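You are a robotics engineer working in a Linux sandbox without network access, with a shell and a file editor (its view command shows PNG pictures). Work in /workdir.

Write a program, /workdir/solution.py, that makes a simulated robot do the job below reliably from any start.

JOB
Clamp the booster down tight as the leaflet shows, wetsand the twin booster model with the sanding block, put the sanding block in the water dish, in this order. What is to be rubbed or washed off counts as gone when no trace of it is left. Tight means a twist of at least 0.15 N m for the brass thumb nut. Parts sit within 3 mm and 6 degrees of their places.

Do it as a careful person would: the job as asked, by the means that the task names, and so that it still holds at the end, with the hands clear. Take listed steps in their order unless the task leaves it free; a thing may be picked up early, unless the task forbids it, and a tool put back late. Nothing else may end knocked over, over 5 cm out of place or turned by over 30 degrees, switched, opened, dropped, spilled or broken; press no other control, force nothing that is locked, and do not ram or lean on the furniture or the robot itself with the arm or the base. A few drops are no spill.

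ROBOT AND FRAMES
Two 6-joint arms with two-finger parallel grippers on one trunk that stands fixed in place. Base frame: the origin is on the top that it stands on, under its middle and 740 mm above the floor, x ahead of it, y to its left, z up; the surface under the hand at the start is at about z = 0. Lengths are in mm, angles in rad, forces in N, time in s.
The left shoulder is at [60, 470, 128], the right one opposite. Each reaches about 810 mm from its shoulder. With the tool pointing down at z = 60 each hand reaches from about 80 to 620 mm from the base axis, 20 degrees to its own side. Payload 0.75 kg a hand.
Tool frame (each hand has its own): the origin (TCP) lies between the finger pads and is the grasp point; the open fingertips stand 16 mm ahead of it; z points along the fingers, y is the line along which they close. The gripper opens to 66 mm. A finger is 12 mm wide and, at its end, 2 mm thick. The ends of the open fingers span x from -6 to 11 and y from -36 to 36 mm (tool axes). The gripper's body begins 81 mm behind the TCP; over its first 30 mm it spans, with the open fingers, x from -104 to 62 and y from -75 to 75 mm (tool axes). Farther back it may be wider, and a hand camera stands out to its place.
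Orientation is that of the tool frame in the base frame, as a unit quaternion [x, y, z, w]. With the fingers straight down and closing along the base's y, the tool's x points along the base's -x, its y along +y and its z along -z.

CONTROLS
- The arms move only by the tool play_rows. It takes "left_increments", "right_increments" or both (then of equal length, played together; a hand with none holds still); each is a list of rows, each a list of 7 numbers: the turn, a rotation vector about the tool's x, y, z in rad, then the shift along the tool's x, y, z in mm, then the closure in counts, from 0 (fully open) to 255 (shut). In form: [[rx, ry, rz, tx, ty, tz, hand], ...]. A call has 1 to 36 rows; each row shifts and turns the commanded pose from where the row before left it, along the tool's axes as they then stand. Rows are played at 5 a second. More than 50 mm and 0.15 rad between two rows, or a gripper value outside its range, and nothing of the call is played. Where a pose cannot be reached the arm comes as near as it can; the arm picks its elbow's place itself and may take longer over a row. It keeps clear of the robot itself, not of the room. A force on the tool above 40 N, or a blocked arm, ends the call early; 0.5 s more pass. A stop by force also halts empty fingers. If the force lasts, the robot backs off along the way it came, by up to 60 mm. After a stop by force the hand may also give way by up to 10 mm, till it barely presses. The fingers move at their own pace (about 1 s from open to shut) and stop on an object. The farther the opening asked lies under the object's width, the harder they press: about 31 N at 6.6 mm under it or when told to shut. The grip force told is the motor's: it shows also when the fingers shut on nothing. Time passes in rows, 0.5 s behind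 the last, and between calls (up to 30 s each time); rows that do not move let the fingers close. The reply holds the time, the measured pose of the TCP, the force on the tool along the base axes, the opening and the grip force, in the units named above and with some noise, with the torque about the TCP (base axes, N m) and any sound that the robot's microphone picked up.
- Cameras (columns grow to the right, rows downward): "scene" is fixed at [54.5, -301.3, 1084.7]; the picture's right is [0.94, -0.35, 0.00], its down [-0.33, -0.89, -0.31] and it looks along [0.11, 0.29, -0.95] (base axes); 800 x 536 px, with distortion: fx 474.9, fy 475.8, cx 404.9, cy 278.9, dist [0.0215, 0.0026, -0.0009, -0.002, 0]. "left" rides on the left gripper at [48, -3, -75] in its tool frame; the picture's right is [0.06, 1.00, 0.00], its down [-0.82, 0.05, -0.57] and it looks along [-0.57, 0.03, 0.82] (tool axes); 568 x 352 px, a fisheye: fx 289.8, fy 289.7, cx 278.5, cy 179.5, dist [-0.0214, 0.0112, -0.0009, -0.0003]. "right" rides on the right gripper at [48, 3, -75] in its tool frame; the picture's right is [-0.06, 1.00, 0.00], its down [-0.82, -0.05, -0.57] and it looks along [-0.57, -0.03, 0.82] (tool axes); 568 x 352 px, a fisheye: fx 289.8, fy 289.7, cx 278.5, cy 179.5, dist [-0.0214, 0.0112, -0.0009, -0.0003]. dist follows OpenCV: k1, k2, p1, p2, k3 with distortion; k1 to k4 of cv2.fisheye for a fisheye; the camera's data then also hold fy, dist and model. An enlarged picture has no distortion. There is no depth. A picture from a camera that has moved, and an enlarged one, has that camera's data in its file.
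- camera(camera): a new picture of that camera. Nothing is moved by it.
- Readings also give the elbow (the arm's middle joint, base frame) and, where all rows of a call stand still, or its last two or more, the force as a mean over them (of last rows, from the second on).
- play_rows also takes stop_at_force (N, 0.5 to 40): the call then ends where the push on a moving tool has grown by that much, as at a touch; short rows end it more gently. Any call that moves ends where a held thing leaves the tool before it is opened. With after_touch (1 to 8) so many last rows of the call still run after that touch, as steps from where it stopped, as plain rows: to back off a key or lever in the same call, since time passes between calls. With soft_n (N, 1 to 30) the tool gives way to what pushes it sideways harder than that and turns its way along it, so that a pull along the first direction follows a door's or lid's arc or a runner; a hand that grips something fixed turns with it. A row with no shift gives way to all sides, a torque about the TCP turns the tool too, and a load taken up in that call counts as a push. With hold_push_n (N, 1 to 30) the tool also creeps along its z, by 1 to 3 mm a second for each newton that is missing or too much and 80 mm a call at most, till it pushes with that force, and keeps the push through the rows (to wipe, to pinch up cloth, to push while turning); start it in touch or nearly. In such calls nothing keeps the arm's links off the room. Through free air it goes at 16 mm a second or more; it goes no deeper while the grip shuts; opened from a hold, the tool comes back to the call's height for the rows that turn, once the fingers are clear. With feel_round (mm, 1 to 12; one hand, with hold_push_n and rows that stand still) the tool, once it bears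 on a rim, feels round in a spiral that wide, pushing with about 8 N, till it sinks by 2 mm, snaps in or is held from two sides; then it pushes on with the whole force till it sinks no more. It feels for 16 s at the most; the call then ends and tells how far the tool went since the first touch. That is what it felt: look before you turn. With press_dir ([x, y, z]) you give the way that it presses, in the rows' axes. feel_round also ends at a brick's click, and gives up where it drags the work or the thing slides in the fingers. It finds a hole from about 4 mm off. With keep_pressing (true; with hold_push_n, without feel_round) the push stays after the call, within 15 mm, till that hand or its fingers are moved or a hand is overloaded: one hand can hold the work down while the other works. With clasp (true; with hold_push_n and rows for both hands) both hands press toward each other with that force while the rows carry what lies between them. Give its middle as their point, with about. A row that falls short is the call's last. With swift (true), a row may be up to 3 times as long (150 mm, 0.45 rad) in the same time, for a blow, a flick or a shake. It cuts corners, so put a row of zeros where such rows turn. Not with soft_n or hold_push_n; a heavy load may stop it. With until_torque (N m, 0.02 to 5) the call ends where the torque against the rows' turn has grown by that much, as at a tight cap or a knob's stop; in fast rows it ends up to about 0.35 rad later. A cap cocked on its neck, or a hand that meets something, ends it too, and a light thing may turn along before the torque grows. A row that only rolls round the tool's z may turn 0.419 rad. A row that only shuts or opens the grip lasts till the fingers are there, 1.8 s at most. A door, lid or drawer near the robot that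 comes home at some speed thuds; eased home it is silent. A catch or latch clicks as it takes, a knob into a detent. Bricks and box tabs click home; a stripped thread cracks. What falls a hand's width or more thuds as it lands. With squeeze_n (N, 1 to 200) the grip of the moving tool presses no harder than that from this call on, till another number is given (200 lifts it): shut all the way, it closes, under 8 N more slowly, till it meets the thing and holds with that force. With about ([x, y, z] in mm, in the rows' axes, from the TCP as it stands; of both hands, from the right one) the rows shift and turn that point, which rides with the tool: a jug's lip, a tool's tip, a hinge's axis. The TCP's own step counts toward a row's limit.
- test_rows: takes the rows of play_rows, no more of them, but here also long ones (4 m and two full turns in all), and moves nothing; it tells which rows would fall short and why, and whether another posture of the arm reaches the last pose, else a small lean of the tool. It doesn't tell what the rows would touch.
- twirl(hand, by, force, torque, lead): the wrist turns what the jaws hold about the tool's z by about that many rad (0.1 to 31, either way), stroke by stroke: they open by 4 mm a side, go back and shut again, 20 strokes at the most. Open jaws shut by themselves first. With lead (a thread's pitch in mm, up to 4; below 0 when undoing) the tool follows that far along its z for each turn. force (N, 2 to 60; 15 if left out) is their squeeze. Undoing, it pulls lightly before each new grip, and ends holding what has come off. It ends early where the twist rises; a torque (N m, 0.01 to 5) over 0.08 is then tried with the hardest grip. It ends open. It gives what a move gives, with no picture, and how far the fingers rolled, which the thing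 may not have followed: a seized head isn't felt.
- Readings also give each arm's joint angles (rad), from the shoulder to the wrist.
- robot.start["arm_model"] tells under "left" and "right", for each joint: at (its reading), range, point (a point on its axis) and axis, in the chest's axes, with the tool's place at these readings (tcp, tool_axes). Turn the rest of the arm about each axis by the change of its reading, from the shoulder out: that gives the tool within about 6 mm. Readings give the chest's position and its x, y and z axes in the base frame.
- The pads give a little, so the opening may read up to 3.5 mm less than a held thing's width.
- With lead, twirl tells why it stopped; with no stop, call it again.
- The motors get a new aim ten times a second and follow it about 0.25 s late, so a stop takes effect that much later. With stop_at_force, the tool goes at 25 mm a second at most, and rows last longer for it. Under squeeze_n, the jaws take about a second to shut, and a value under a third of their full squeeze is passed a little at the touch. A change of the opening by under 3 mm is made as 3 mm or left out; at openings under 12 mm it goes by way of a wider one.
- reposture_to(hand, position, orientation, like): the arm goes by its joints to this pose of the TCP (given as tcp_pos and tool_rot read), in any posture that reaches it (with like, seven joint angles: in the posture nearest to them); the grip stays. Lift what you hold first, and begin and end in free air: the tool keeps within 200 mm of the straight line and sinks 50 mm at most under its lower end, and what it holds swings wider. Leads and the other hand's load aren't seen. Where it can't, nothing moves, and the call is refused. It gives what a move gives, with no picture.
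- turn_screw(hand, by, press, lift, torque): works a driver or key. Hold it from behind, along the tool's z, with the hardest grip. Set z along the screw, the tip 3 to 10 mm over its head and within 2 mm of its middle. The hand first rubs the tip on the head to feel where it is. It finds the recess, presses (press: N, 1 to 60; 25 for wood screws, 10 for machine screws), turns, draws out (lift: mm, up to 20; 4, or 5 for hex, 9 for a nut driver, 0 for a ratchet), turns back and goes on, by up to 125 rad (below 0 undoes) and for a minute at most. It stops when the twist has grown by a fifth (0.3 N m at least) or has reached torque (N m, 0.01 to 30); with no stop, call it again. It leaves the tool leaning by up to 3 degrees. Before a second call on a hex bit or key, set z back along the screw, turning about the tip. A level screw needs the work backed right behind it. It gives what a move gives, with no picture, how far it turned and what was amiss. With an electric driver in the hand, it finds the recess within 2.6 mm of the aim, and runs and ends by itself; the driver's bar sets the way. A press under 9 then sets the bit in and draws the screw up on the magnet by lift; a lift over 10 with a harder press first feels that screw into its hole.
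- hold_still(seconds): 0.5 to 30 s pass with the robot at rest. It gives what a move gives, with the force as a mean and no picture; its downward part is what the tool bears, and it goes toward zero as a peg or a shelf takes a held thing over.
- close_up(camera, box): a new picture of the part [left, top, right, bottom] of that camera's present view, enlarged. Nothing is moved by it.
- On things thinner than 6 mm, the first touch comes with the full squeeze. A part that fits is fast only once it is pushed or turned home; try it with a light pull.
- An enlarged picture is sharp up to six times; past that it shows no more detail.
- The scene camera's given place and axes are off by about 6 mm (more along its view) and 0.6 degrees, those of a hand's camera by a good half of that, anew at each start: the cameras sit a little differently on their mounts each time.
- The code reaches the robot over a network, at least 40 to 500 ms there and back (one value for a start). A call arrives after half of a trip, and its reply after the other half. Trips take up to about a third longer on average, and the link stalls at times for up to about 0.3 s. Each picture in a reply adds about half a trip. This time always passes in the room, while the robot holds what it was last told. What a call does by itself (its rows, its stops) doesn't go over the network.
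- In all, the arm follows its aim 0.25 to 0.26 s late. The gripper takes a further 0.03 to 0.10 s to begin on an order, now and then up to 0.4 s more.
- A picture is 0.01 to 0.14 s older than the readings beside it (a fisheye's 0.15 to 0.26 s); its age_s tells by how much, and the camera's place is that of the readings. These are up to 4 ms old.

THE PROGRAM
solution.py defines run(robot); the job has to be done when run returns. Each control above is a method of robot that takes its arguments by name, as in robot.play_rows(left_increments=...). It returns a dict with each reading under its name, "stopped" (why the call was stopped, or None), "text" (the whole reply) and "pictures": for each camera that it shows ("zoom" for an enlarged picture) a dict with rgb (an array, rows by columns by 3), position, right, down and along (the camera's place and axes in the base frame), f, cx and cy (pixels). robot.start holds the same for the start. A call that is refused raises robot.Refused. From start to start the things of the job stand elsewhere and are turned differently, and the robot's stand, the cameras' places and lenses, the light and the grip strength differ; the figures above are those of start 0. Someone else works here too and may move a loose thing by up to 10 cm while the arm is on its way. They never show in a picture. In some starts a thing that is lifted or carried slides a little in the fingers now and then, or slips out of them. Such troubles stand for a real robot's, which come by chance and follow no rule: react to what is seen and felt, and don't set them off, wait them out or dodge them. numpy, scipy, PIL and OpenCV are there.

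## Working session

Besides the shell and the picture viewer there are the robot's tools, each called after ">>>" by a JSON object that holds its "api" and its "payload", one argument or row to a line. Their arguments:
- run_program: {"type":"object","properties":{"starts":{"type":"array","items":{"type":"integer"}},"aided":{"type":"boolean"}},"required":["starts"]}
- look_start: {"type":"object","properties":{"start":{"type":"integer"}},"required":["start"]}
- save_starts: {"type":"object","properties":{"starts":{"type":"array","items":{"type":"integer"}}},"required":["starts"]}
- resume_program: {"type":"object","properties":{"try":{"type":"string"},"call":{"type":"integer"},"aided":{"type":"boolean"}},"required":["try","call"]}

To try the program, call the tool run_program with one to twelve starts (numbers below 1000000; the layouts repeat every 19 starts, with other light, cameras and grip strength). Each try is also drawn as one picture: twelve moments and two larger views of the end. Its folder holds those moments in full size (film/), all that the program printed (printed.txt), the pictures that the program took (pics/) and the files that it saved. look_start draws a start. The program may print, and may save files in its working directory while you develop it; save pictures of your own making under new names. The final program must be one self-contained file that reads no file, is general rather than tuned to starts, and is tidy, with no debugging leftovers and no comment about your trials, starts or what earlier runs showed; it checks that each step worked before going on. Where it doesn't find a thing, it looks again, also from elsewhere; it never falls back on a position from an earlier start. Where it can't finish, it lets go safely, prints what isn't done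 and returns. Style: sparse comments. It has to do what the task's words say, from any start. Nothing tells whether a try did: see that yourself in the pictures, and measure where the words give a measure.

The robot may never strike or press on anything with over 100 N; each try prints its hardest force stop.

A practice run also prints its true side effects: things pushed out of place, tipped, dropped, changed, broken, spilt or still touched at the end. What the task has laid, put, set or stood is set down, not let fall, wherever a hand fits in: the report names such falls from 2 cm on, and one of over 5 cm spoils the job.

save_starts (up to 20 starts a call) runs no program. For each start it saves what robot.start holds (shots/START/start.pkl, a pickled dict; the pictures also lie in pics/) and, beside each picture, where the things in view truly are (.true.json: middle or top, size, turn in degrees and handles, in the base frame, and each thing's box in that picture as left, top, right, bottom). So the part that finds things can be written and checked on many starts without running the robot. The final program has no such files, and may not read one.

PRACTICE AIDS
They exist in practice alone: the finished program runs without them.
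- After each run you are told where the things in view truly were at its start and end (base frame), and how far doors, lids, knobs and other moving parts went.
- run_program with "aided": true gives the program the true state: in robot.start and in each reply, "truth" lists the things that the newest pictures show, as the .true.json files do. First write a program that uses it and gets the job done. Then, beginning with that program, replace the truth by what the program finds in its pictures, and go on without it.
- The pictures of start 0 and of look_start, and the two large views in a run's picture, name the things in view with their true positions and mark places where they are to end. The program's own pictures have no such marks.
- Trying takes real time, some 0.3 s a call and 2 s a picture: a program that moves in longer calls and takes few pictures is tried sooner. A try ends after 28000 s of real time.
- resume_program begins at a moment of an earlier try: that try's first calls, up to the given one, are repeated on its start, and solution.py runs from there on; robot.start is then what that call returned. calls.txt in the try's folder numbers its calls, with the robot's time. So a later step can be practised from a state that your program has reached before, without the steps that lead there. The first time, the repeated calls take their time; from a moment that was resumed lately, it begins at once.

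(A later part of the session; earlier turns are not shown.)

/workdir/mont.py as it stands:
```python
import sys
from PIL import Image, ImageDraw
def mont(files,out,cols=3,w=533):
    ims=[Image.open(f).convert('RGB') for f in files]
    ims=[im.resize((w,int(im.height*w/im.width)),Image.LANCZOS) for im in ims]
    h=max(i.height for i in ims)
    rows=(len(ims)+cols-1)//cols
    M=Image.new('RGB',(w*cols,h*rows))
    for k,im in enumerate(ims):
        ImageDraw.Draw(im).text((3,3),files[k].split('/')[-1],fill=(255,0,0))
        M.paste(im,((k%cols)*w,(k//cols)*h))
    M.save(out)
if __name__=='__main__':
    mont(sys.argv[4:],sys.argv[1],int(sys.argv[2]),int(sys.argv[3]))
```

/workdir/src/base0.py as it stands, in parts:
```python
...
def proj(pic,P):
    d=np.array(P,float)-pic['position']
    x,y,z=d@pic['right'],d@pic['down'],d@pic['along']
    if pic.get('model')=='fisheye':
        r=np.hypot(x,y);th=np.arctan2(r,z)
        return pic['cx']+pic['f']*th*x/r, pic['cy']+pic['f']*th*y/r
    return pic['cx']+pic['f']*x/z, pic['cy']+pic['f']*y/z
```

```bash
cd /workdir; d=$(ls -d runs/* | tail -1); cat $d/printed.txt | cut -c1-700; rm v/a.png; python3 mont.py v/a.png 3 568 $(ls $d/pics/*zoom.png | sed -n '1p;3p;5p;7p;9p;10p')
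```

```text
left cmd [150. 250. 200.] err [ 1.  -1.1 -0.9] [-0.09 -0.55  0.13] f [ 3.6 -3.3  0.3] gap 66.0 None t 2.2
right cmd [ 120. -200.  200.] err [ 3.6  0.8 -2.3] [-0.34 -0.55  0.06] f [2.8 4.6 1.9] gap 66.0 None t 4.1
left grip 0 66.0 0.0 t 4.9
right grip 0 66.0 0.0 t 6.8
left grip 80 45.0 0.0 t 9.0
right grip 80 45.0 0.1 t 11.3
left grip 150 27.0 0.0 t 13.5
right grip 150 27.0 0.0 t 15.7
left grip 200 14.0 0.0 t 17.8
right grip 200 14.0 0.0 t 20.0
left grip 255 0.0 25.3 t 22.2
right grip 255 0.0 25.2 t 24.4
left grip 0 66.0 0.1 t 27.1
left cmd [250. 250. 200.] err [-3.5  0.1  0.4] [-0.23  0.23  0.  ] f [-1.7  3.5 -0.9] gap 66.0 None t 28.6
[500, -100, 100] {'stopped': None, 'text': 'left hand would fall short: row 4, 5 (row 4: the arm is stretched; short by 69.0 mm and 0.0 rad; no clear posture reaches the last pose from here)', 'left hand would fall short': 'row 4, 5 (row 4: the arm is stretched; short by 69.0 mm and 0.0 rad; no clear posture reaches the last pose from here)', 'pictures': {}}
[250, 250, -30] {'stopped': None, 'text': 'every row is in reach', 'every row is in reach': '', 'pictures': {}}
[250, 250, 20] {'stopped': None, 'text': 'every row is in reach', 'every row is in reach': '', 'pictures': {}}
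[250, 250, 20] {'stopped': None, 'text': 'every row is in reach', 'every row is in reach': '', 'pictures': {}}
[20, 20, 100] {'stopped': None, 'text': "left hand would fall short: row 4 (row 4: the arm would meet the robot's body; short by 18.0 mm and 0.0 rad; no clear posture reaches the last pose from here)", 'left hand would fall short': "row 4 (row 4: the arm would meet the robot's body; short by 18.0 mm and 0.0 rad; no clear posture reaches the last pose from here)", 'pictures': {}}
[300, -150, 200] {'stopped': None, 'text': 'left hand would fall short: row 4, 5 (row 4: the arm is stretched; short by 50.0 mm and 0.0 rad; no clear posture reaches the last pose from here)', 'left hand would fall short': 'row 4, 5 (row 4: the arm is stretched; short by 50.0 mm and 0.0 rad; no clear posture reaches the last pose from here)', 'pictures': {}}
left cmd [400. -50. 150.] err [-27.8  55.9  10.8] [-0.11  0.    0.  ] f [-3.3  3.9 -0.1] gap 66.0 None t 31.6
t: 31.6
left_tcp_pos: [372.2, 5.9, 160.8]
left_tool_rot: [0.0, 1.0, -0.001, 0.0]
left_force: [-3.3, 3.9, -0.1]
left_wrist_torque: [-0.18, -0.01, -0.04]
left_finger_gap: 66.0
left_grip_force: 0.1
left_joint angles: [0.977, 0.955, 0.0, 0.248, 0.002, 1.939, 0.977]
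left_elbow: [216.2, 237.9, 252.8]
left hand out of reach, approached as far as the arm can: row 10 (row 10: the arm is stretched; short by
left cmd [250. 250. 200.] err [-28.7  54.7  10.1] [-0.34 -0.34  0.11] f [ 3.2 -2.6  1.6] gap 66.0 None t 34.8
```

View /workdir/v/a.png

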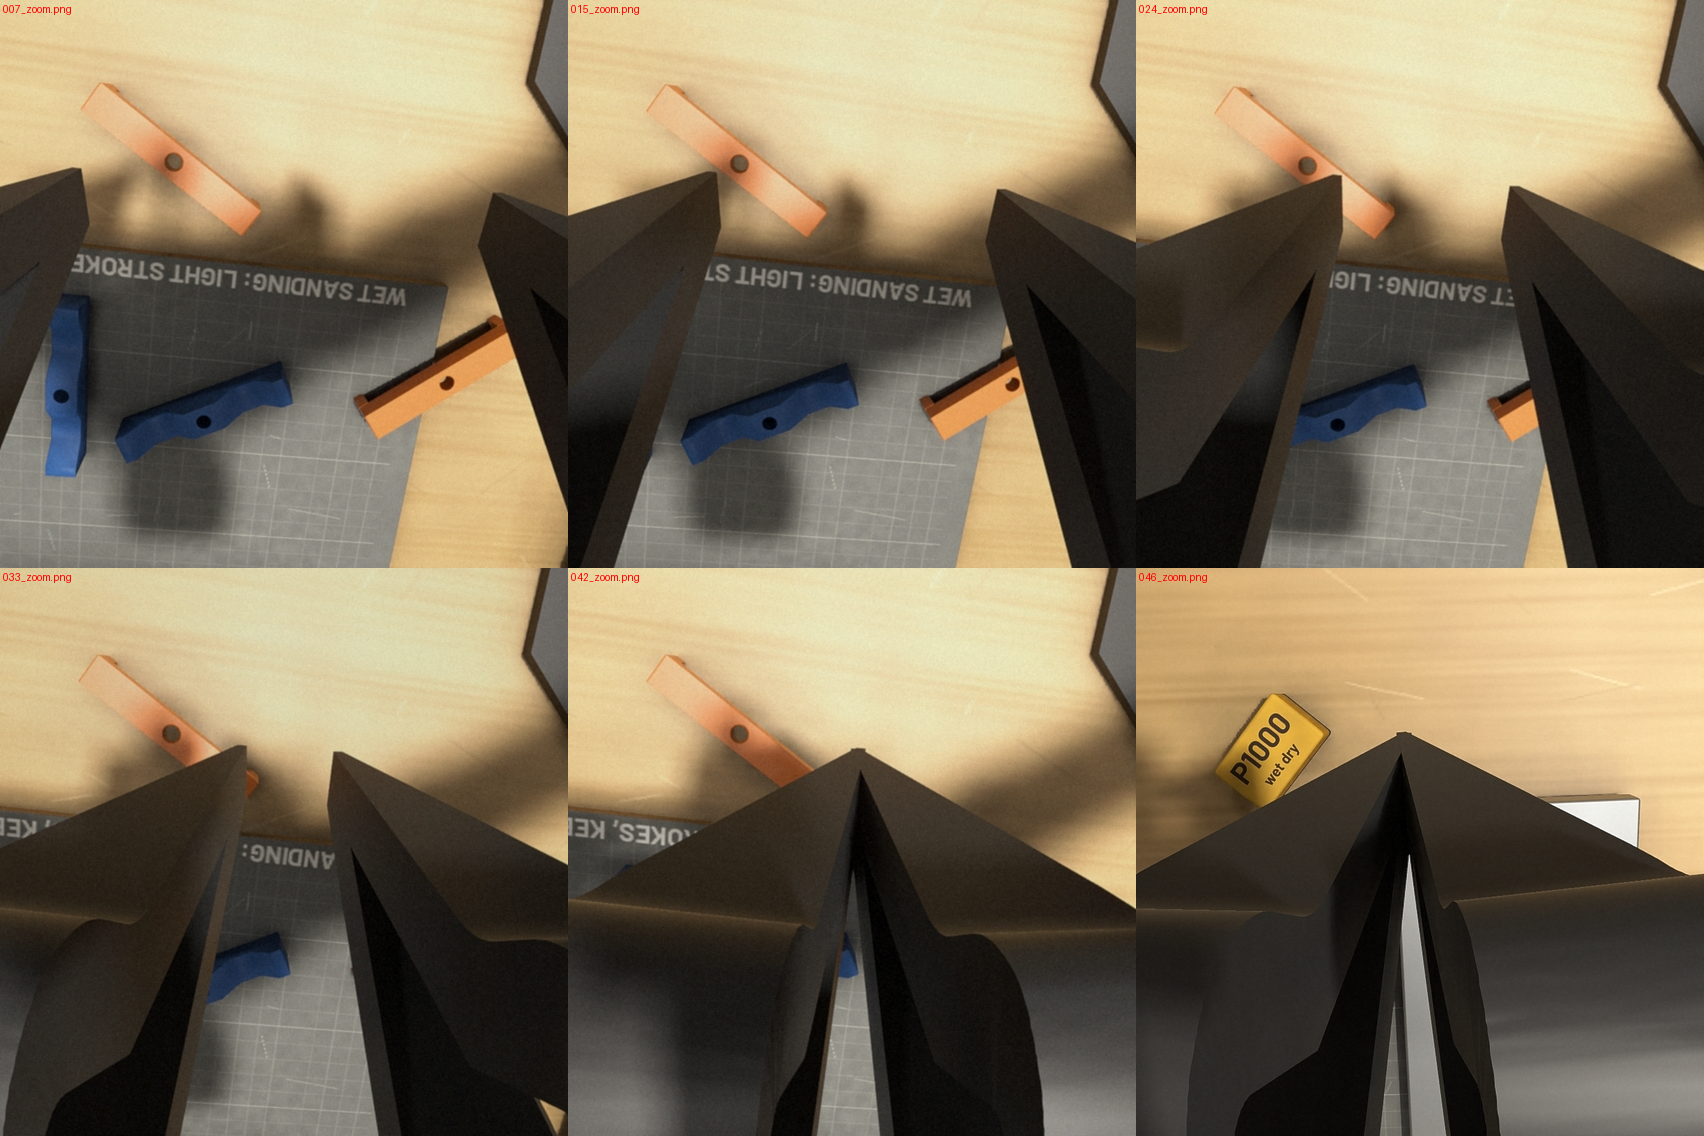

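```bash
cd /workdir; cat > src/a_geom.py <<'E'
"""Assembles the sanding cradle, wet-sands the twin booster and leaves the block in the water dish."""
import itertools

import cv2
import numpy as np
from scipy import ndimage
from scipy.spatial import ConvexHull
from scipy.spatial.transform import Rotation

DEG = np.pi / 180
EX, EY, EZ = np.eye(3)


# ---------------------------------------------------------------- poses (4 x 4, mm)

def rot(vec):
    return Rotation.from_rotvec(np.array(vec, float)).as_matrix()


def rotvec(R):
    return Rotation.from_matrix(R[:3, :3]).as_rotvec()


def pose(p=(0, 0, 0), R=None):
    T = np.eye(4)
    T[:3, 3] = p
    if R is not None:
        T[:3, :3] = R
    return T


def shift(x=0.0, y=0.0, z=0.0):
    return pose((x, y, z))


def turn(axis, angle):
    return pose(R=rot(np.asarray(axis) * angle))


def inv(T):
    return pose(-T[:3, :3].T @ T[:3, 3], T[:3, :3].T)


def apply(T, P):
    return np.asarray(P, float) @ T[:3, :3].T + T[:3, 3]


def norm(v):
    return np.linalg.norm(v, axis=-1)


def unit(v):
    return v / np.maximum(norm(v), 1e-9)[..., None]


def moved(T, d):
    return pose(T[:3, 3] + d, T[:3, :3])


def nudged(T, x):
    """T shifted by x[:3] and turned about its own origin by x[3:], both in the outer axes."""
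    return pose(T[:3, 3] + x[:3], rot(x[3:]) @ T[:3, :3])


def offset(T, origin):
    return np.r_[T[:3, 3] - origin[:3, 3], rotvec(T[:3, :3] @ origin[:3, :3].T)]


def heading(T):
    return np.arctan2(T[1, 0], T[0, 0])


def slope(v):
    return np.arccos(np.clip(v[2], -1, 1))


def wrap(a, period=2 * np.pi):
    return (a + period / 2) % period - period / 2


# ---------------------------------------------------------------- shapes

class Shape:
    """Edges with their two face normals, for matching, and convex solids, for hiding and clearance."""

    def __init__(self):
        self.rows, self.solids, self.corners = [], [], []

    def edge(self, a, b, n1, n2, weight=1.0):
        """A weight of 0 marks a crease of a round face, seen only as an outline."""
        self.rows.append(np.r_[a, b, unit(np.array(n1, float)), unit(np.array(n2, float)), weight])

    def solid(self, points):
        self.solids.append(np.unique(ConvexHull(points).equations.round(4), axis=0))
        self.corners.append(np.array(points, float))
        return self

    def prism(self, outline, x0, x1, pieces=None, weight=1.0):
        """An anticlockwise outline in (y, z), drawn out along x."""
        pts = [np.array([0.0, y, z]) for y, z in outline]
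        normals = [np.cross(b - a, EX) for a, b in zip(pts, pts[1:] + pts[:1])]
        for i, (a, b) in enumerate(zip(pts, pts[1:] + pts[:1])):
            self.edge(a + x0 * EX, b + x0 * EX, normals[i], -EX, weight)
            self.edge(a + x1 * EX, b + x1 * EX, normals[i], EX, weight)
            sharp = unit(normals[i - 1]) @ unit(normals[i]) < 0.3
            self.edge(a + x0 * EX, a + x1 * EX, normals[i - 1], normals[i], weight * sharp)
        for piece in pieces or [outline]:
            self.solid([(x, y, z) for x in (x0, x1) for y, z in piece])
        return self

    def box(self, x0, x1, y0, y1, z0, z1, weight=1.0):
        return self.prism([(y0, z0), (y1, z0), (y1, z1), (y0, z1)], x0, x1, weight=weight)

    def lathe(self, profile, at=np.eye(4), sides=32, solid=True):
        """Rows of (radius, height, edge weight), from bottom to top, turned about the z of `at`."""
        ang = np.arange(sides + 1) * 2 * np.pi / sides
        out = np.c_[np.cos(ang), np.sin(ang), 0 * ang] @ at[:3, :3].T
        mid, up = unit(out[:-1] + out[1:]), at[:3, 2]
        rings = [at[:3, 3] + out * r * (1 + 3.3 / sides ** 2) + up * h for r, h, _ in profile]
        faces = [np.tile(-up, (sides, 1))]
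        faces += [mid * (b[1] - a[1]) - up * (b[0] - a[0]) for a, b in zip(profile, profile[1:])]
        faces += [np.tile(up, (sides, 1))]
        for k, i in itertools.product(range(len(profile)), range(sides)):
            self.edge(rings[k][i], rings[k][i + 1], faces[k][i], faces[k + 1][i], profile[k][2])
            if k and profile[k][1] != profile[k - 1][1]:
                self.edge(rings[k - 1][i], rings[k][i], faces[k][i - 1], faces[k][i], 0)
        if solid:
            self.solid(np.vstack([ring[:-1:sides // 8] for ring in rings]))
        return self

    def rim(self, radius, z, facing, weight=2.0):
        """The mouth of a hole on the z axis."""
        ang = np.arange(25) * np.pi / 12
        ring = np.c_[np.cos(ang), np.sin(ang), 0 * ang] * radius * 1.006 + z * EZ
        for a, b in zip(ring, ring[1:]):
            self.edge(a, b, facing * EZ, facing * EZ, weight)
        return self

    def done(self):
        table = np.array(self.rows).reshape(-1, 13)
        self.a, self.b, self.n1, self.n2 = (table[:, i:i + 3] for i in (0, 3, 6, 9))
        self.weight = table[:, 12]
        self.points = np.vstack(self.corners)
        self.lo, self.hi = self.points.min(0), self.points.max(0)
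        self.centre = (self.lo + self.hi) / 2
        return self

    def hides(self, P, eye, grow=-0.25):
        """Which of the points P this shape hides from the eye (all in its own frame)."""
        hidden = np.zeros(len(P), bool)
        for planes in self.solids:
            f0 = P @ planes[:, :3].T + planes[:, 3] - grow
            f1 = planes[:, :3] @ eye + planes[:, 3] - grow
            t = f0 / np.where(np.abs(f0 - f1) < 1e-9, 1e-9, f0 - f1)
            enter = np.where(f0 > 0, np.where(f1 > 0, 2.0, t), 0.0).max(1)
            leave = np.where((f0 <= 0) & (f1 > 0), t, 1.0).min(1)
            hidden |= enter < leave
        return hidden

    def distance(self, P):
        """A lower bound of the distance of each point from the shape, negative inside."""
        return np.min([(P @ planes[:, :3].T + planes[:, 3]).max(1) for planes in self.solids], axis=0)

    def seen_edges(self, eye):
        view = eye - self.a
        front1, front2 = (self.n1 * view).sum(1) > 0, (self.n2 * view).sum(1) > 0
        outline = front1 != front2
        keep = outline | (front1 & (self.weight > 0))
        weight = np.where(outline, np.maximum(self.weight, 1.0), self.weight * 0.7)
        return self.a[keep], self.b[keep], weight[keep]

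E
cat > src/c_vision.py <<'E'

# ---------------------------------------------------------------- pictures

class View:
    """One picture with its camera. T is the camera's pose in the base frame."""

    def __init__(self, pic):
        u, _, vt = np.linalg.svd(np.column_stack([pic["right"], pic["down"], pic["along"]]))
        self.T = pose(pic["position"], u @ vt)
        self.rgb = np.asarray(pic["rgb"])
        self.size = np.array(self.rgb.shape[1::-1])
        self.f = np.array([pic["f"], pic.get("fy", pic["f"])], float)
        self.c = np.array([pic["cx"], pic["cy"]], float)
        self.model, self.dist = pic.get("model"), pic.get("dist")
        self.blockers = []
        self._tones = None

    def pixels(self, P):
        """Pixels of points given in the base frame."""
        C = (np.asarray(P, float) - self.T[:3, 3]) @ self.T[:3, :3]
        xy = C[..., :2] / np.maximum(C[..., 2:], 1e-3)
        if self.model == "fisheye":
            r = np.maximum(norm(xy), 1e-9)[..., None]
            a = np.arctan(r)
            xy = xy * a * np.polyval([*self.dist[::-1], 1], a * a) / r
        elif self.model:
            k1, k2, p1, p2, k3 = self.dist
            x, y = xy[..., 0], xy[..., 1]
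            r2 = x * x + y * y
            k = np.polyval([k3, k2, k1, 1], r2)
            xy = np.stack([x * k + 2 * p1 * x * y + p2 * (r2 + 2 * x * x),
                           y * k + 2 * p2 * x * y + p1 * (r2 + 2 * y * y)], -1)
        return xy * self.f + self.c

    def inside(self, uv, margin=2):
        return ((uv >= margin) & (uv <= self.size - 1 - margin)).all(-1)

    def scale(self, p):
        """Pixels per mm near the point p."""
        return self.f[0] / max((p - self.T[:3, 3]) @ self.T[:3, 2], 20.0)

    def hidden(self, P):
        out = np.zeros(len(P), bool)
        for shape, T, grow in self.blockers:
            out |= shape.hides(apply(inv(T), P), apply(inv(T), self.T[:3, 3]), grow)
        return out

    @property
    def tones(self):
        """Log brightness and two log colour ratios: a shadow changes little but the first."""
        if self._tones is None:
            r, g, b = np.moveaxis(np.log(cv2.GaussianBlur(self.rgb.astype(np.float32), (0, 0), 0.7) + 28), 2, 0)
            self._tones = np.dstack([(r + g + b) / 3, 1.6 * (r - g), 1.2 * (g - b)]).astype(np.float32)
        return self._tones


def sample(image, uv):
    uv = uv.astype(np.float32)
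    return cv2.remap(image, uv[..., 0], uv[..., 1], cv2.INTER_LINEAR, borderMode=cv2.BORDER_REPLICATE)


def edge_points(view, shape, T, count=420):
    """Evenly spread visible edge points (shape frame), their tangents and weights."""
    eye = apply(inv(T), view.T[:3, 3])
    a, b, weight = shape.seen_edges(eye)
    span = norm(np.cross(b - a, unit((a + b) / 2 - eye))) / norm((a + b) / 2 - eye) * weight
    total = np.r_[0, np.cumsum(span)]
    at = (np.arange(count) + 0.5) / count * total[-1]
    i = np.clip(np.searchsorted(total, at) - 1, 0, len(a) - 1)
    P = a[i] + (b - a)[i] * ((at - total[i]) / np.maximum(span[i], 1e-12))[:, None]
    world = apply(T, P)
    keep = view.inside(view.pixels(world), 3) & ((world - view.T[:3, 3]) @ view.T[:3, 2] > 15)
    keep &= ~shape.hides(P, eye) & ~view.hidden(world)
    return P[keep], unit(b - a)[i][keep], np.minimum(weight[i][keep], 1.0)


def edge_frames(view, T, P, tangent):
    uv = view.pixels(apply(T, P))
    along = unit(view.pixels(apply(T, P + 0.1 * tangent)) - uv)
    return uv, along, along[:, ::-1] * [1, -1]


def edge_peaks(view, uv, along, across, reach, gains, keep=4):
    """The clearest picture edges across each model edge: signed distances (px) and clarity (0 to 1)."""
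    s = np.arange(-reach - 1, reach + 2, dtype=float)
    grid = uv[:, None] + s[None, :, None] * across[:, None]
    lines = [sample(view.tones, grid + k * along[:, None]) for k in (-1.5, 0, 1.5)]
    mean = sum(lines) / 3
    step = norm((mean[:, 2:] - mean[:, :-2]) * gains)
    sideways = norm((lines[2] - lines[0])[:, 1:-1] * gains)
    before, here, after = step[:, :-2], step[:, 1:-1], step[:, 2:]
    strength = np.maximum(here - 0.7 * sideways[:, 1:-1] - 0.012, 0) * ((here >= before) & (here > after))
    fine = 0.5 * (before - after) / np.minimum(before - 2 * here + after, -1e-9)
    place = s[2:-2] + np.clip(fine, -0.5, 0.5)
    best = np.argsort(-strength, axis=1)[:, :keep]
    strength = np.take_along_axis(strength, best, 1)
    return np.take_along_axis(place, best, 1), strength ** 2 / (strength ** 2 + 0.07 ** 2)


def pixel_rates(view, T, P, across):
    """How far each edge point moves across its edge (px) per unit of a nudge of T."""
    world = apply(T, P)
    uv = view.pixels(world)
    rates = np.stack([((view.pixels(world + 0.05 * e) - uv) * across).sum(1) / 0.05 for e in np.eye(3)], 1)
    return np.c_[rates, np.cross(world - T[:3, 3], rates)]


class Fit:
    def __init__(self, T, score=0.0, count=0, spread=None):
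        self.T, self.score, self.count = T, score, count
        self.spread = np.full(6, 99.0) if spread is None else spread


def fit_edges(view, shape, T, prior, reaches=(16, 8, 4, 3), anchor=None, count=420):
    """Refines the pose T on the picture's edges. prior: 6 x 6 information of the offset from the anchor."""
    anchor = T if anchor is None else anchor
    for reach in reaches:
        P, tangent, weight = edge_points(view, shape, T, count)
        if len(P) < 12:
            return Fit(T)
        uv, along, across = edge_frames(view, T, P, tangent)
        place, clarity = edge_peaks(view, uv, along, across, reach + 1, shape.gains, 4 if reach < 10 else 6)
        J, x, start = pixel_rates(view, T, P, across), np.zeros(6), offset(T, anchor)
        for sigma in np.geomspace(reach * 0.55, max(reach * 0.16, 0.6), 7):
            miss = place - (J @ x)[:, None]
            like = clarity * np.exp(-0.5 * (miss / sigma) ** 2)
            share = like / (like.sum(1, keepdims=True) + 0.15) * weight[:, None] * 0.2 / sigma ** 2
            H = (J * share.sum(1)[:, None]).T @ J + prior
            x = x + np.linalg.solve(H, J.T @ (share * miss).sum(1) - prior @ (start + x))
        T = nudged(T, x)
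    miss = place - (J @ x)[:, None]
    hit = (clarity * np.exp(-0.5 * (miss / 1.0) ** 2)).max(1)
    return Fit(T, hit @ weight / weight.sum(), len(P) / count, np.sqrt(np.diag(np.linalg.inv(H))))


def belief(mm, degrees, axes=np.eye(3)):
    """Information matrix from standard deviations along the given axes."""
    sigma = np.r_[np.broadcast_to(mm, 3), np.broadcast_to(degrees, 3) * DEG]
    both = np.kron(np.eye(2), axes)
    return both @ np.diag(sigma ** -2.0) @ both.T

E
cat > dev.py <<'E'
import json,glob,os,sys,pickle,time
import numpy as np
from PIL import Image
np.set_printoptions(precision=2,suppress=True,linewidth=200)
def load_src(pattern='/workdir/src/[a-y]_*.py'):
    src=''.join(open(f).read() for f in sorted(glob.glob(pattern)))
    g={'__name__':'sol'}
    exec(compile(src,'sol','exec'),g)
    return g
globals().update({k:v for k,v in load_src().items() if not k.startswith('__')})
def loadpic(path):
    j=json.load(open(path.replace('.png','.json')))
    j['rgb']=np.array(Image.open(path).convert('RGB'))
    return j
def V(run,n):
    return View(loadpic(glob.glob(f'/workdir/runs/{run}*/pics/{n:03d}_*.png')[0]))
def draw(view,items,k=1,img=None):
    img=cv2.resize(view.rgb,None,fx=k,fy=k,interpolation=cv2.INTER_CUBIC) if img is None else img
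    cols=[(255,0,0),(0,255,0),(255,0,255),(0,255,255),(255,255,0)]
    for i,(shape,T) in enumerate(items):
        P,t,w=edge_points(view,shape,T,700)
        for u in view.pixels(apply(T,P)):
            x,y=np.round((u+.5)*k-.5).astype(int)
            img[max(y,0):y+1+(k>1),max(x,0):x+1+(k>1)]=cols[i%5]
    return img
def sheet(imgs,out,cols=3,w=None):
    if w: imgs=[cv2.resize(i,(w,int(i.shape[0]*w/i.shape[1])),interpolation=cv2.INTER_AREA) for i in imgs]
    W=max(i.shape[1] for i in imgs);H=max(i.shape[0] for i in imgs)
    rows=(len(imgs)+cols-1)//cols
    M=np.zeros((H*rows,W*cols,3),np.uint8)
    for k,i in enumerate(imgs): M[(k//cols)*H:(k//cols)*H+i.shape[0],(k%cols)*W:(k%cols)*W+i.shape[1]]=i
    Image.fromarray(M).save(out)
def rectify(view,T,o,ex,ey,xr,yr,k=10,grid=5):
    xs=np.arange(xr[0],xr[1],1/k);ys=np.arange(yr[1],yr[0],-1/k)
    P=np.array(o,float)+xs[None,:,None]*np.array(ex)+ys[:,None,None]*np.array(ey)
    im=sample(view.rgb,view.pixels(apply(T,P))).copy()
    for x in range(int(np.ceil(xr[0]/grid))*grid,int(xr[1]),grid):
        c=int(round((x-xr[0])*k));im[::4,c]=(255,0,0)
        if x%(2*grid)==0: cv2.putText(im,str(x),(c+2,12),0,.4,(255,0,0),1)
    for y in range(int(np.floor(yr[1]/grid))*grid,int(yr[0]),-grid):
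        c=int(round((yr[1]-y)*k));im[min(c,len(im)-1),::4]=(255,0,0)
        if y%(2*grid)==0: cv2.putText(im,str(y),(2,c-2),0,.4,(255,0,0),1)
    return im
def fmt(T):
    return f"p={T[:3,3]} ypr={Rotation.from_matrix(T[:3,:3]).as_euler('ZYX',degrees=True)}"
E
cat > t1.py <<'E'
from dev import *
s=Shape().box(-130,130,-55,55,0,12).done(); s.gains=np.array([1,.5,.5])
T0=pose((275,-152,8),rot(EZ*1*DEG))
ims=[]
v=V('003',3)
best=max((fit_edges(v,s,moved(T0,[dx,dy,0]),belief([20,20,20],[2,2,3]),(24,12,6,3)) for dx in (-10,0,10) for dy in (-10,0,10)),key=lambda f:f.score)
print(fmt(best.T),best.score)
ims.append(rectify(v,best.T,(0,0,12),EX,EY,(-140,140),(-60,60),5))
for run,n in (('007',66),('007',59)):
  v=V(run,n)
  best=max((fit_edges(v,s,moved(T0,[dx,dy,0]),belief([20,20,20],[5,5,5]),(24,12,6,3)) for dx in (-10,0,10) for dy in (-10,0,10)),key=lambda f:f.score)
  print(fmt(best.T),best.score,best.spread)
  if n==66: ims.append(rectify(v,best.T,(0,0,12),EX,EY,(-140,140),(-60,60),5))
  else: ims.append(rectify(v,best.T,(0,0,0),EX,EZ,(-140,140),(-20,100),5))
sheet(ims,'v/a.png',1)
E
python3 t1.py
```

```text
p=[ 279.51 -166.84    9.76] ypr=[ 0.5  -1.36  0.78] 0.8103261669403063
p=[ 289.86 -155.66   12.28] ypr=[-1.25 -4.05 -2.73] 0.6970786116662849 [0.29 0.06 0.2  0.01 0.01 0.  ]
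p=[ 289.43 -167.23    5.21] ypr=[ 0.57  1.36 -3.06] 0.5752049062985807 [0.76 0.54 0.3  0.   0.01 0.01]
```

View /workdir/v/a.png

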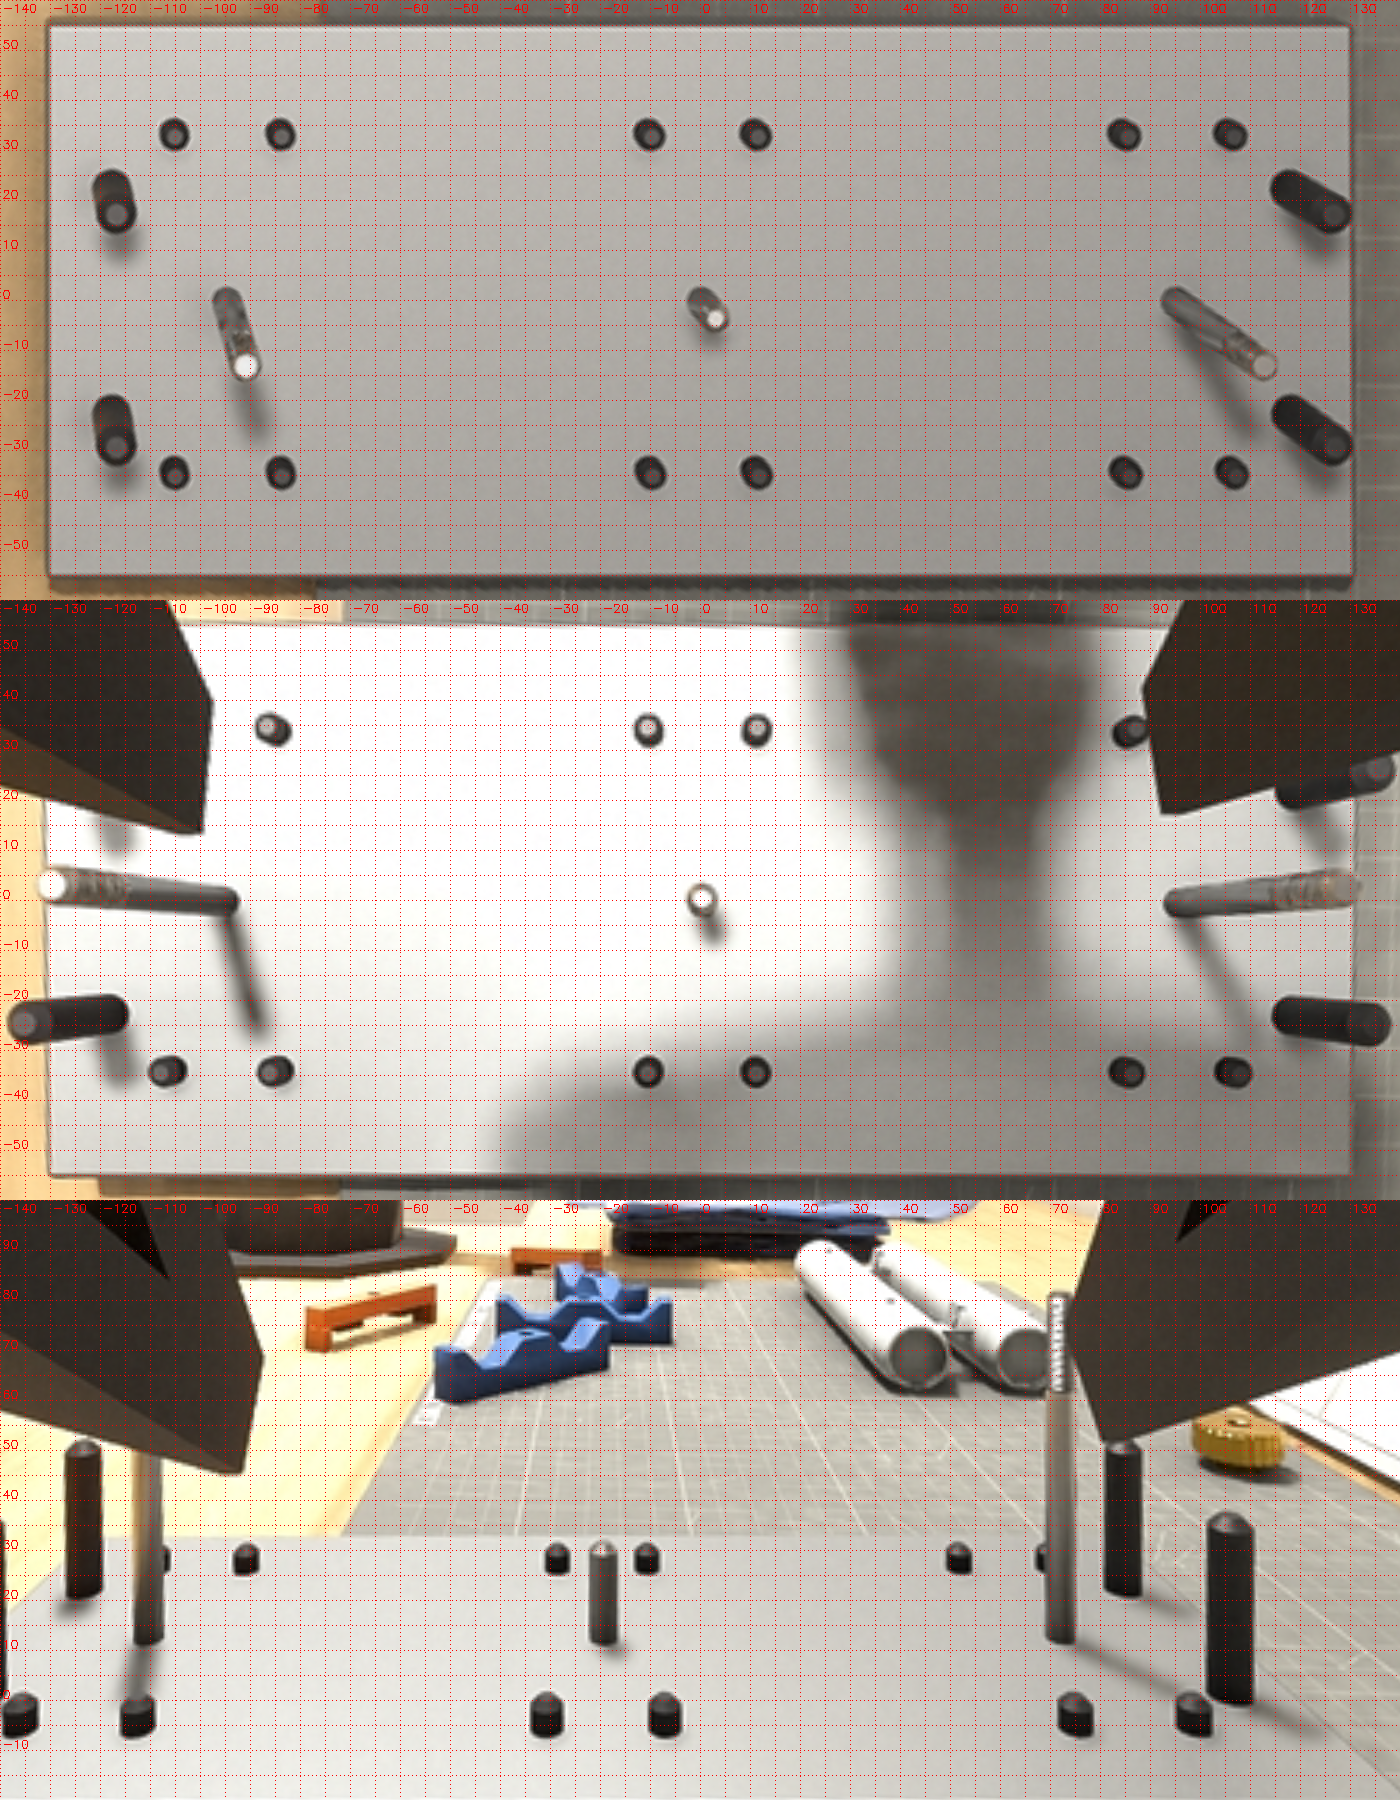

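```bash
cd /workdir; cat > calib.py <<'E'
from dev import *
import dev
def ms(v,s,T0,r=(-10,0,10),pr=None,reaches=(24,12,6,3),yaws=(0,),tilts=((0,0),)):
    pr=belief([20,20,20],[5,5,5]) if pr is None else pr
    return max((fit_edges(v,s,nudged(T0,np.array([dx,dy,0,tx*DEG,ty*DEG,yw*DEG])),pr,reaches) for dx in r for dy in r for yw in yaws for tx,ty in tilts),key=lambda f:f.score)
def calibrate(make,par,views,Ts,free=None,iters=6,reach=(6,5,4,3,3,3),sig=1.0,count=900):
    par=dict(par);names=free or list(par);Ts=list(Ts);p0=dict(par)
    for it in range(iters):
        s=make(**par)
        ds=[make(**{**par,n:par[n]+.02}) for n in names]
        blocks=[]
        for v,T in zip(views,Ts):
            P,t,w=edge_points(v,s,T,count)
            d=s.b-s.a
            fr=np.clip(((P[:,None]-s.a[None])*d[None]).sum(2)/(d*d).sum(1),0,1)
            dist=norm(s.a[None]+fr[...,None]*d[None]-P[:,None])+5*(1-np.abs(t@unit(d).T))
            i=dist.argmin(1);fr=fr[np.arange(len(P)),i][:,None]
            uv,al,ac=edge_frames(v,T,P,t)
            pl,cl=edge_peaks(v,uv,al,ac,reach[it]+1,s.gains)
            Jp=np.stack([((v.pixels(apply(T,q.a[i]+(q.b-q.a)[i]*fr))-uv)*ac).sum(1)/.02 for q in ds],1)
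            blocks.append((pixel_rates(v,T,P,ac),Jp,pl,cl,w))
        n=len(names);N=n+6*len(views)
        J=np.vstack([np.c_[b[1],np.zeros((len(b[0]),6*k)),b[0],np.zeros((len(b[0]),6*(len(views)-k-1)))] for k,b in enumerate(blocks)])
        pl,cl,w=(np.concatenate([b[j] for b in blocks]) for j in (2,3,4))
        pr=np.diag(np.r_[np.full(n,1/sig**2),np.tile([.01,.01,.01,100,100,100],len(views))]);x=np.zeros(N)
        for sg in np.geomspace(reach[it]*.55,.6,8):
            miss=pl-(J@x)[:,None];like=cl*np.exp(-.5*(miss/sg)**2)
            sh=like/(like.sum(1,keepdims=True)+.15)*w[:,None]/sg**2
            H=(J*sh.sum(1)[:,None]).T@J+pr
            x=x+np.linalg.solve(H,J.T@(sh*miss).sum(1)-pr@x)
        for k,nm in enumerate(names): par[nm]+=x[k]
        Ts=[nudged(T,x[n+6*k:n+6*k+6]) for k,T in enumerate(Ts)]
    sd=np.sqrt(np.diag(np.linalg.inv(H)))
    print(', '.join(f'{nm}={par[nm]:.2f}({sd[k]:.2f})' for k,nm in enumerate(names)))
    s=make(**par)
    for v,T in zip(views,Ts):
        f=fit_edges(v,s,T,belief(5,3),(3,));print('  ',fmt(f.T),round(f.score,2))
    return par,Ts
E
cat > t1.py <<'E'
from calib import *
def make(L=130,W=55,H=12,sx=95,px=10.6,py=34,pr=3,ph=4,pc=2,qx=118,qy=22.5,qr=4,qh=36,qc=2,sr=3,sh=75.3,ch=20,cc=1):
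    s=Shape().box(-L,L,-W,W,0,H)
    for x in (-sx,0,sx):
        for a in (-1,1):
            for b in (-1,1): s.lathe([(pr,H,1),(pr,H+ph,0),(1.5,H+ph+pc,0)],shift(x+a*px,b*py),16)
        s.lathe([(sr,H,1),(sr,H+(sh if x else ch),0),(2.2,H+(sh+.7 if x else ch+cc),0)],shift(x),16)
    for a in (-1,1):
        for b in (-1,1): s.lathe([(qr,H,1),(qr,H+qh,0),(2,H+qh+qc,0)],shift(a*qx,b*qy),16)
    s.done();s.gains=np.array([1,.5,.5]);return s
import inspect
par={k:v.default for k,v in inspect.signature(make).parameters.items()}
s=make()
T0=pose((287,-157,8),rot(EZ*1*DEG))
vs=[V('003',3),V('007',66),V('007',59),V('005',59),V('005',67),V('005',68),V('007',73)]
Ts=[]
t=time.time()
for k,v in enumerate(vs):
    if k in (2,4,5,6): T=pose((287,-160,8),rot(np.array([-2,-4,-1])*DEG))
    else: T=T0
    f=ms(v,s,T,r=(-12,-6,0,6,12) if k>1 else (-10,0,10));Ts.append(f.T);print(fmt(f.T),f.score,time.time()-t)
par,Ts=calibrate(make,par,vs,Ts,[k for k in par if k!='L'])
s=make(**par)
sheet([draw(v,[(s,T)]) for v,T in zip(vs[1:],Ts[1:])],'v/a.png',3)
E
python3 t1.py
```

```text
p=[ 279.61 -167.01    9.5 ] ypr=[ 0.44 -0.99 -0.04] 0.7693419346462582 0.17719388008117676
p=[ 290.14 -155.64   12.64] ypr=[-1.31 -3.79 -1.06] 0.6754843425489868 0.3462965488433838
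p=[ 269.98 -157.45   -0.  ] ypr=[ 0.33  1.42 -1.65] 0.5265378153967618 0.8068583011627197
p=[ 283.71 -160.65   10.29] ypr=[-1.71 -2.66 -1.54] 0.8435791240640664 1.2438757419586182
p=[ 273.45 -162.76   13.52] ypr=[-0.28 -0.52 -4.31] 0.406700194931449 1.6369194984436035
p=[ 279.62 -159.43    9.5 ] ypr=[-0.35 -0.74 -2.35] 0.3993713143108617 2.0113766193389893
p=[ 269.67 -158.72   14.01] ypr=[ 0.19  0.72 -8.63] 0.4639858989326699 2.364621639251709
W=54.79(0.02), H=13.69(0.03), sx=94.84(0.03), px=10.60(0.02), py=33.61(0.02), pr=2.75(0.02), ph=4.98(0.06), pc=0.84(0.14), qx=117.76(0.03), qy=22.36(0.02), qr=3.81(0.01), qh=32.49(0.11), qc=1.64(0.15), sr=2.90(0.01), sh=74.75(0.15), ch=19.18(0.15), cc=0.26(1.00)
   p=[ 279.44 -166.84    9.19] ypr=[ 0.44 -0.97 -0.03] 0.84
   p=[ 290.18 -155.71   11.54] ypr=[-1.32 -3.81 -1.05] 0.73
   p=[ 270.01 -157.91   -0.84] ypr=[ 0.31  1.16 -1.96] 0.66
   p=[ 283.51 -160.65    9.57] ypr=[-1.71 -2.48 -1.55] 0.89
   p=[ 277.83 -157.68    6.38] ypr=[-0.31 -0.62 -1.99] 0.64
   p=[ 278.25 -157.82    6.56] ypr=[-0.35 -0.72 -2.05] 0.63
   p=[ 269.77 -159.62   12.48] ypr=[ 0.22  0.74 -8.28] 0.46
```

View /workdir/v/a.png

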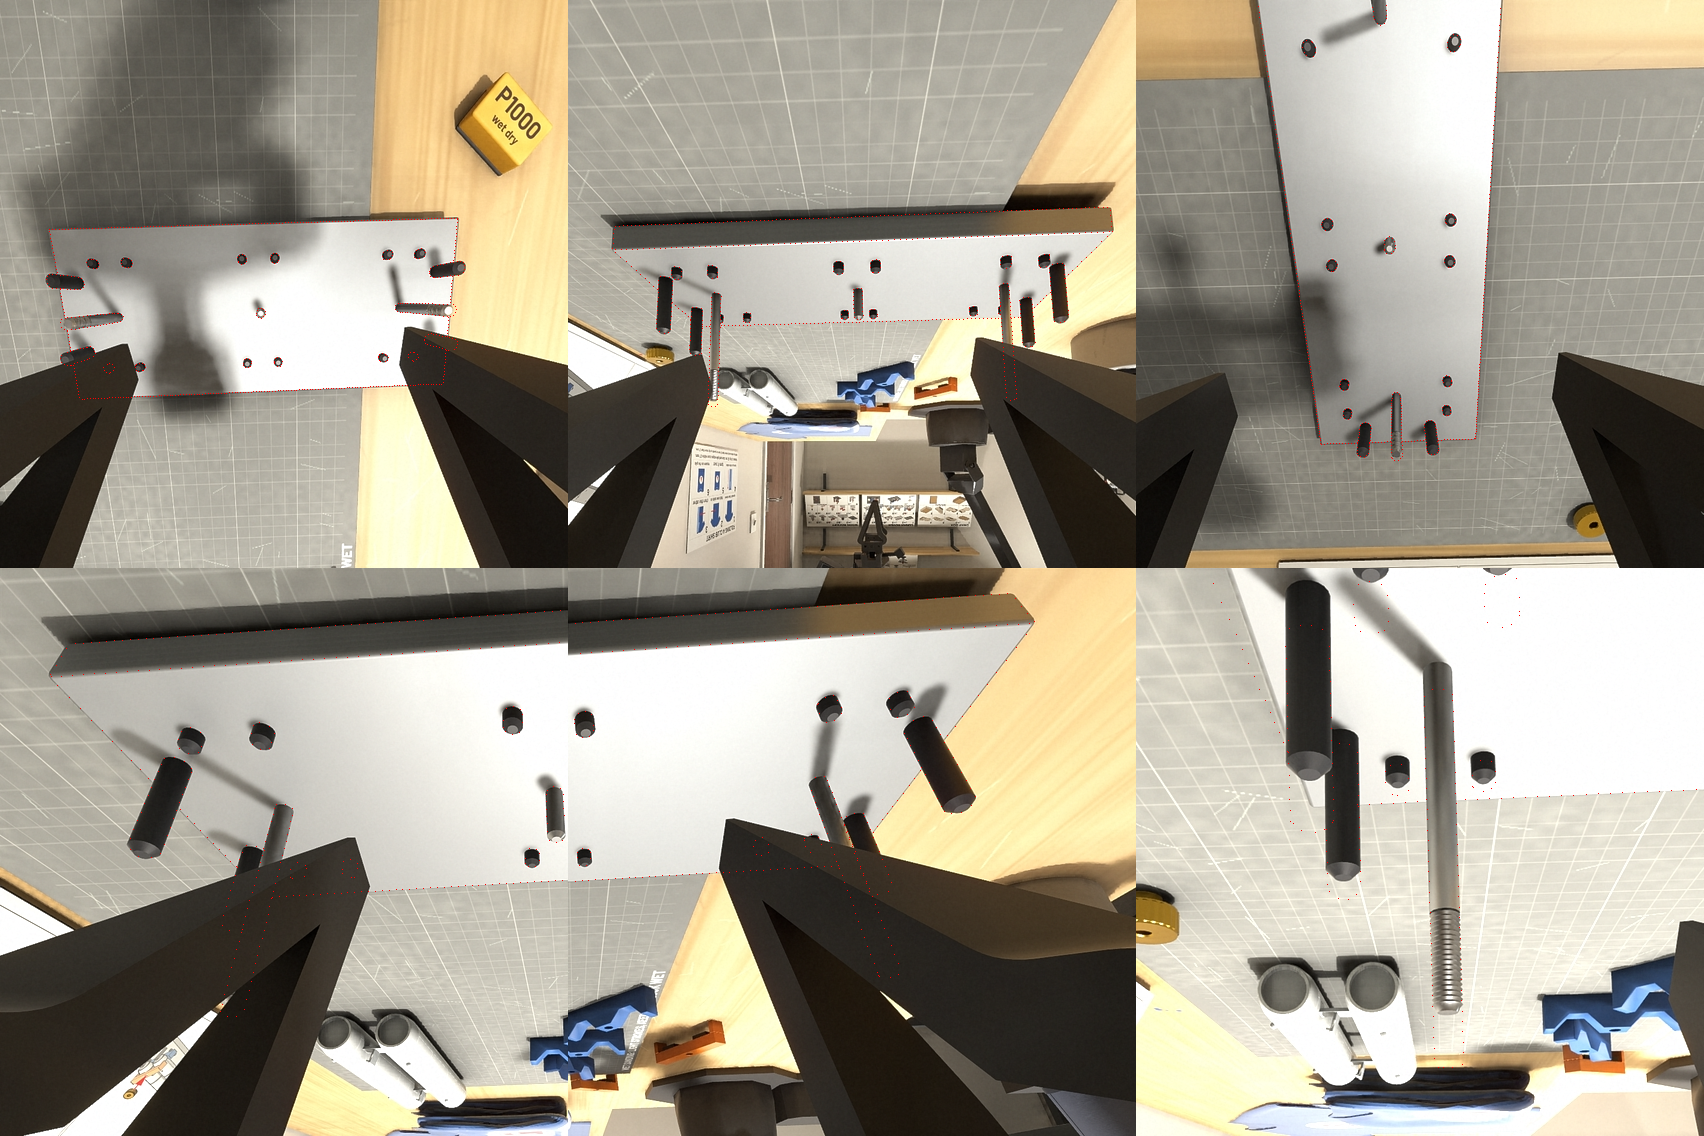

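```bash
cd /workdir; python3 - <<'E'
import re
s=open('src/c_vision.py').read()
a=s.index('    @property\n    def tones');b=s.index('def sample(')
s=s[:a]+'''    @property
    def smooth(self):
        if self._smooth is None:
            self._smooth = cv2.GaussianBlur(self.rgb.astype(np.float32), (0, 0), 0.7)
        return self._smooth


def tones(rgb):
    """Log brightness and two log colour ratios: a shadow changes little but the first."""
    return np.log(rgb + 28) @ np.array([[1 / 3, 1.6, 0], [1 / 3, -1.6, 1.2], [1 / 3, 0, -1.2]], np.float32)


'''+s[b:]
s=s.replace('self._tones = None','self._smooth = None')
a=s.index('    s = np.arange(-reach - 1');b=s.index('    fine = 0.5')
s=s[:a]+'''    s = np.arange(-reach - 2, reach + 3, dtype=float)
    grid = uv[:, None] + s[None, :, None] * across[:, None]
    lines = [sample(view.smooth, grid + k * along[:, None]) for k in (-1.5, 0, 1.5)]
    mean = sum(lines) / 3
    step, tone = norm(mean[:, 2:] - mean[:, :-2]), tones(mean)
    before, here, after = step[:, :-2], step[:, 1:-1], step[:, 2:]
    contrast = norm((tone[:, 3:-1] - tone[:, 1:-3]) * gains)
    sideways = norm((tones(lines[2]) - tones(lines[0]))[:, 2:-2] * gains)
    strength = np.maximum(contrast - 0.7 * sideways - 0.012, 0) * ((here >= before) & (here > after))
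'''+s[b:]
s=s.replace("edge_peaks(view, uv, along, across, reach + 1,","edge_peaks(view, uv, along, across, reach,")
open('src/c_vision.py','w').write(s)
E
sed -i 's/H=12,sx/H=14,sx/; s/sh=75.3/sh=73.3/; s/qh=36/qh=33/; s/,V(.007.,73)\]/]/; s/^sheet.*//' t1.py; python3 t1.py | tail -7
cat > t2.py <<'E'
from calib import *
ims=[]
s=Shape().box(-7,7,-42,42,0,21).done(); s.gains=np.array([.4,1,1])
def sad(t=7,L=42,h=21,a=38,b=28,c=17,d=7,g=10,hc=21,r=3.6):
    o=[(-L,0),(L,0),(L,h),(a,h),(b,g),(c,g),(d,hc),(-d,hc),(-c,g),(-b,g),(-a,h),(-L,h)]
    s=Shape().prism(o,-t,t,[[(-L,0),(L,0),(L,g),(-L,g)],[(L,g),(L,h),(a,h),(b,g)],[(-L,g),(-L,h),(-a,h),(-b,g)],[(c,g),(d,hc),(-d,hc),(-c,g)]]).rim(r,hc,1).done()
    s.gains=np.array([.6,1,1]);return s
s=sad()
T0=pose((265,174,8),rot(EZ*-89*DEG))
for v in (V('007',7),V('005',46)):
    f=ms(v,s,T0,r=(-12,-6,0,6,12),yaws=(-3,3));print(fmt(f.T),f.score)
    ims.append(rectify(v,f.T,(-7,0,0),EY,EZ,(-48,48),(-4,30),12,grid=2))
def bar(t=7,L=42,h=22,f=6,u=12,r=3.6,p0=13,p1=32,pt=6,pz=8):
    s=Shape().box(-t,t,-L,L,u,h).box(-t,t,-L,-L+f,0,u).box(-t,t,L-f,L,0,u).box(-pt,pt,p0,p1,pz,u).box(-pt,pt,-p1,-p0,pz,u).rim(r,h,1).done()
    s.gains=np.array([.6,1,1]);return s
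s=bar()
T0=pose((155,215,0),rot(EZ*-32*DEG))
for v in (V('007',21),):
    f=ms(v,s,T0,r=(-12,-6,0,6,12),yaws=(-3,3));print(fmt(f.T),f.score)
    ims.append(rectify(v,f.T,(-7,0,0),EY,EZ,(-48,48),(-4,30),12,grid=2))
sheet(ims,'v/a.png',1)
E
python3 t2.py
```

```text
W=54.71(0.02), H=13.79(0.03), sx=94.86(0.03), px=10.60(0.02), py=33.64(0.02), pr=2.85(0.02), ph=4.99(0.06), pc=0.88(0.13), qx=117.85(0.03), qy=22.35(0.02), qr=3.87(0.01), qh=32.55(0.11), qc=1.71(0.14), sr=2.92(0.02), sh=71.29(0.19), ch=19.15(0.17), cc=0.47(0.34)
   p=[ 279.5  -166.85    8.79] ypr=[ 0.43 -0.94  0.  ] 0.84
   p=[ 290.19 -155.67   11.28] ypr=[-1.33 -3.84 -0.97] 0.74
   p=[ 270.02 -157.75   -0.99] ypr=[ 0.3   1.15 -1.98] 0.69
   p=[ 283.52 -160.59    9.3 ] ypr=[-1.71 -2.47 -1.43] 0.9
   p=[ 277.82 -157.67    6.29] ypr=[-0.29 -0.61 -1.98] 0.64
   p=[ 278.16 -157.56    6.2 ] ypr=[-0.34 -0.71 -1.94] 0.64
p=[271.88 174.79  14.48] ypr=[-90.65  -0.24   3.46] 0.47456077886349757
p=[267.41 172.05  12.57] ypr=[-92.25  -1.8    1.37] 0.3957455455704509
p=[161.83 224.89   1.92] ypr=[-32.38  -1.02   5.17] 0.6751761529085171
```

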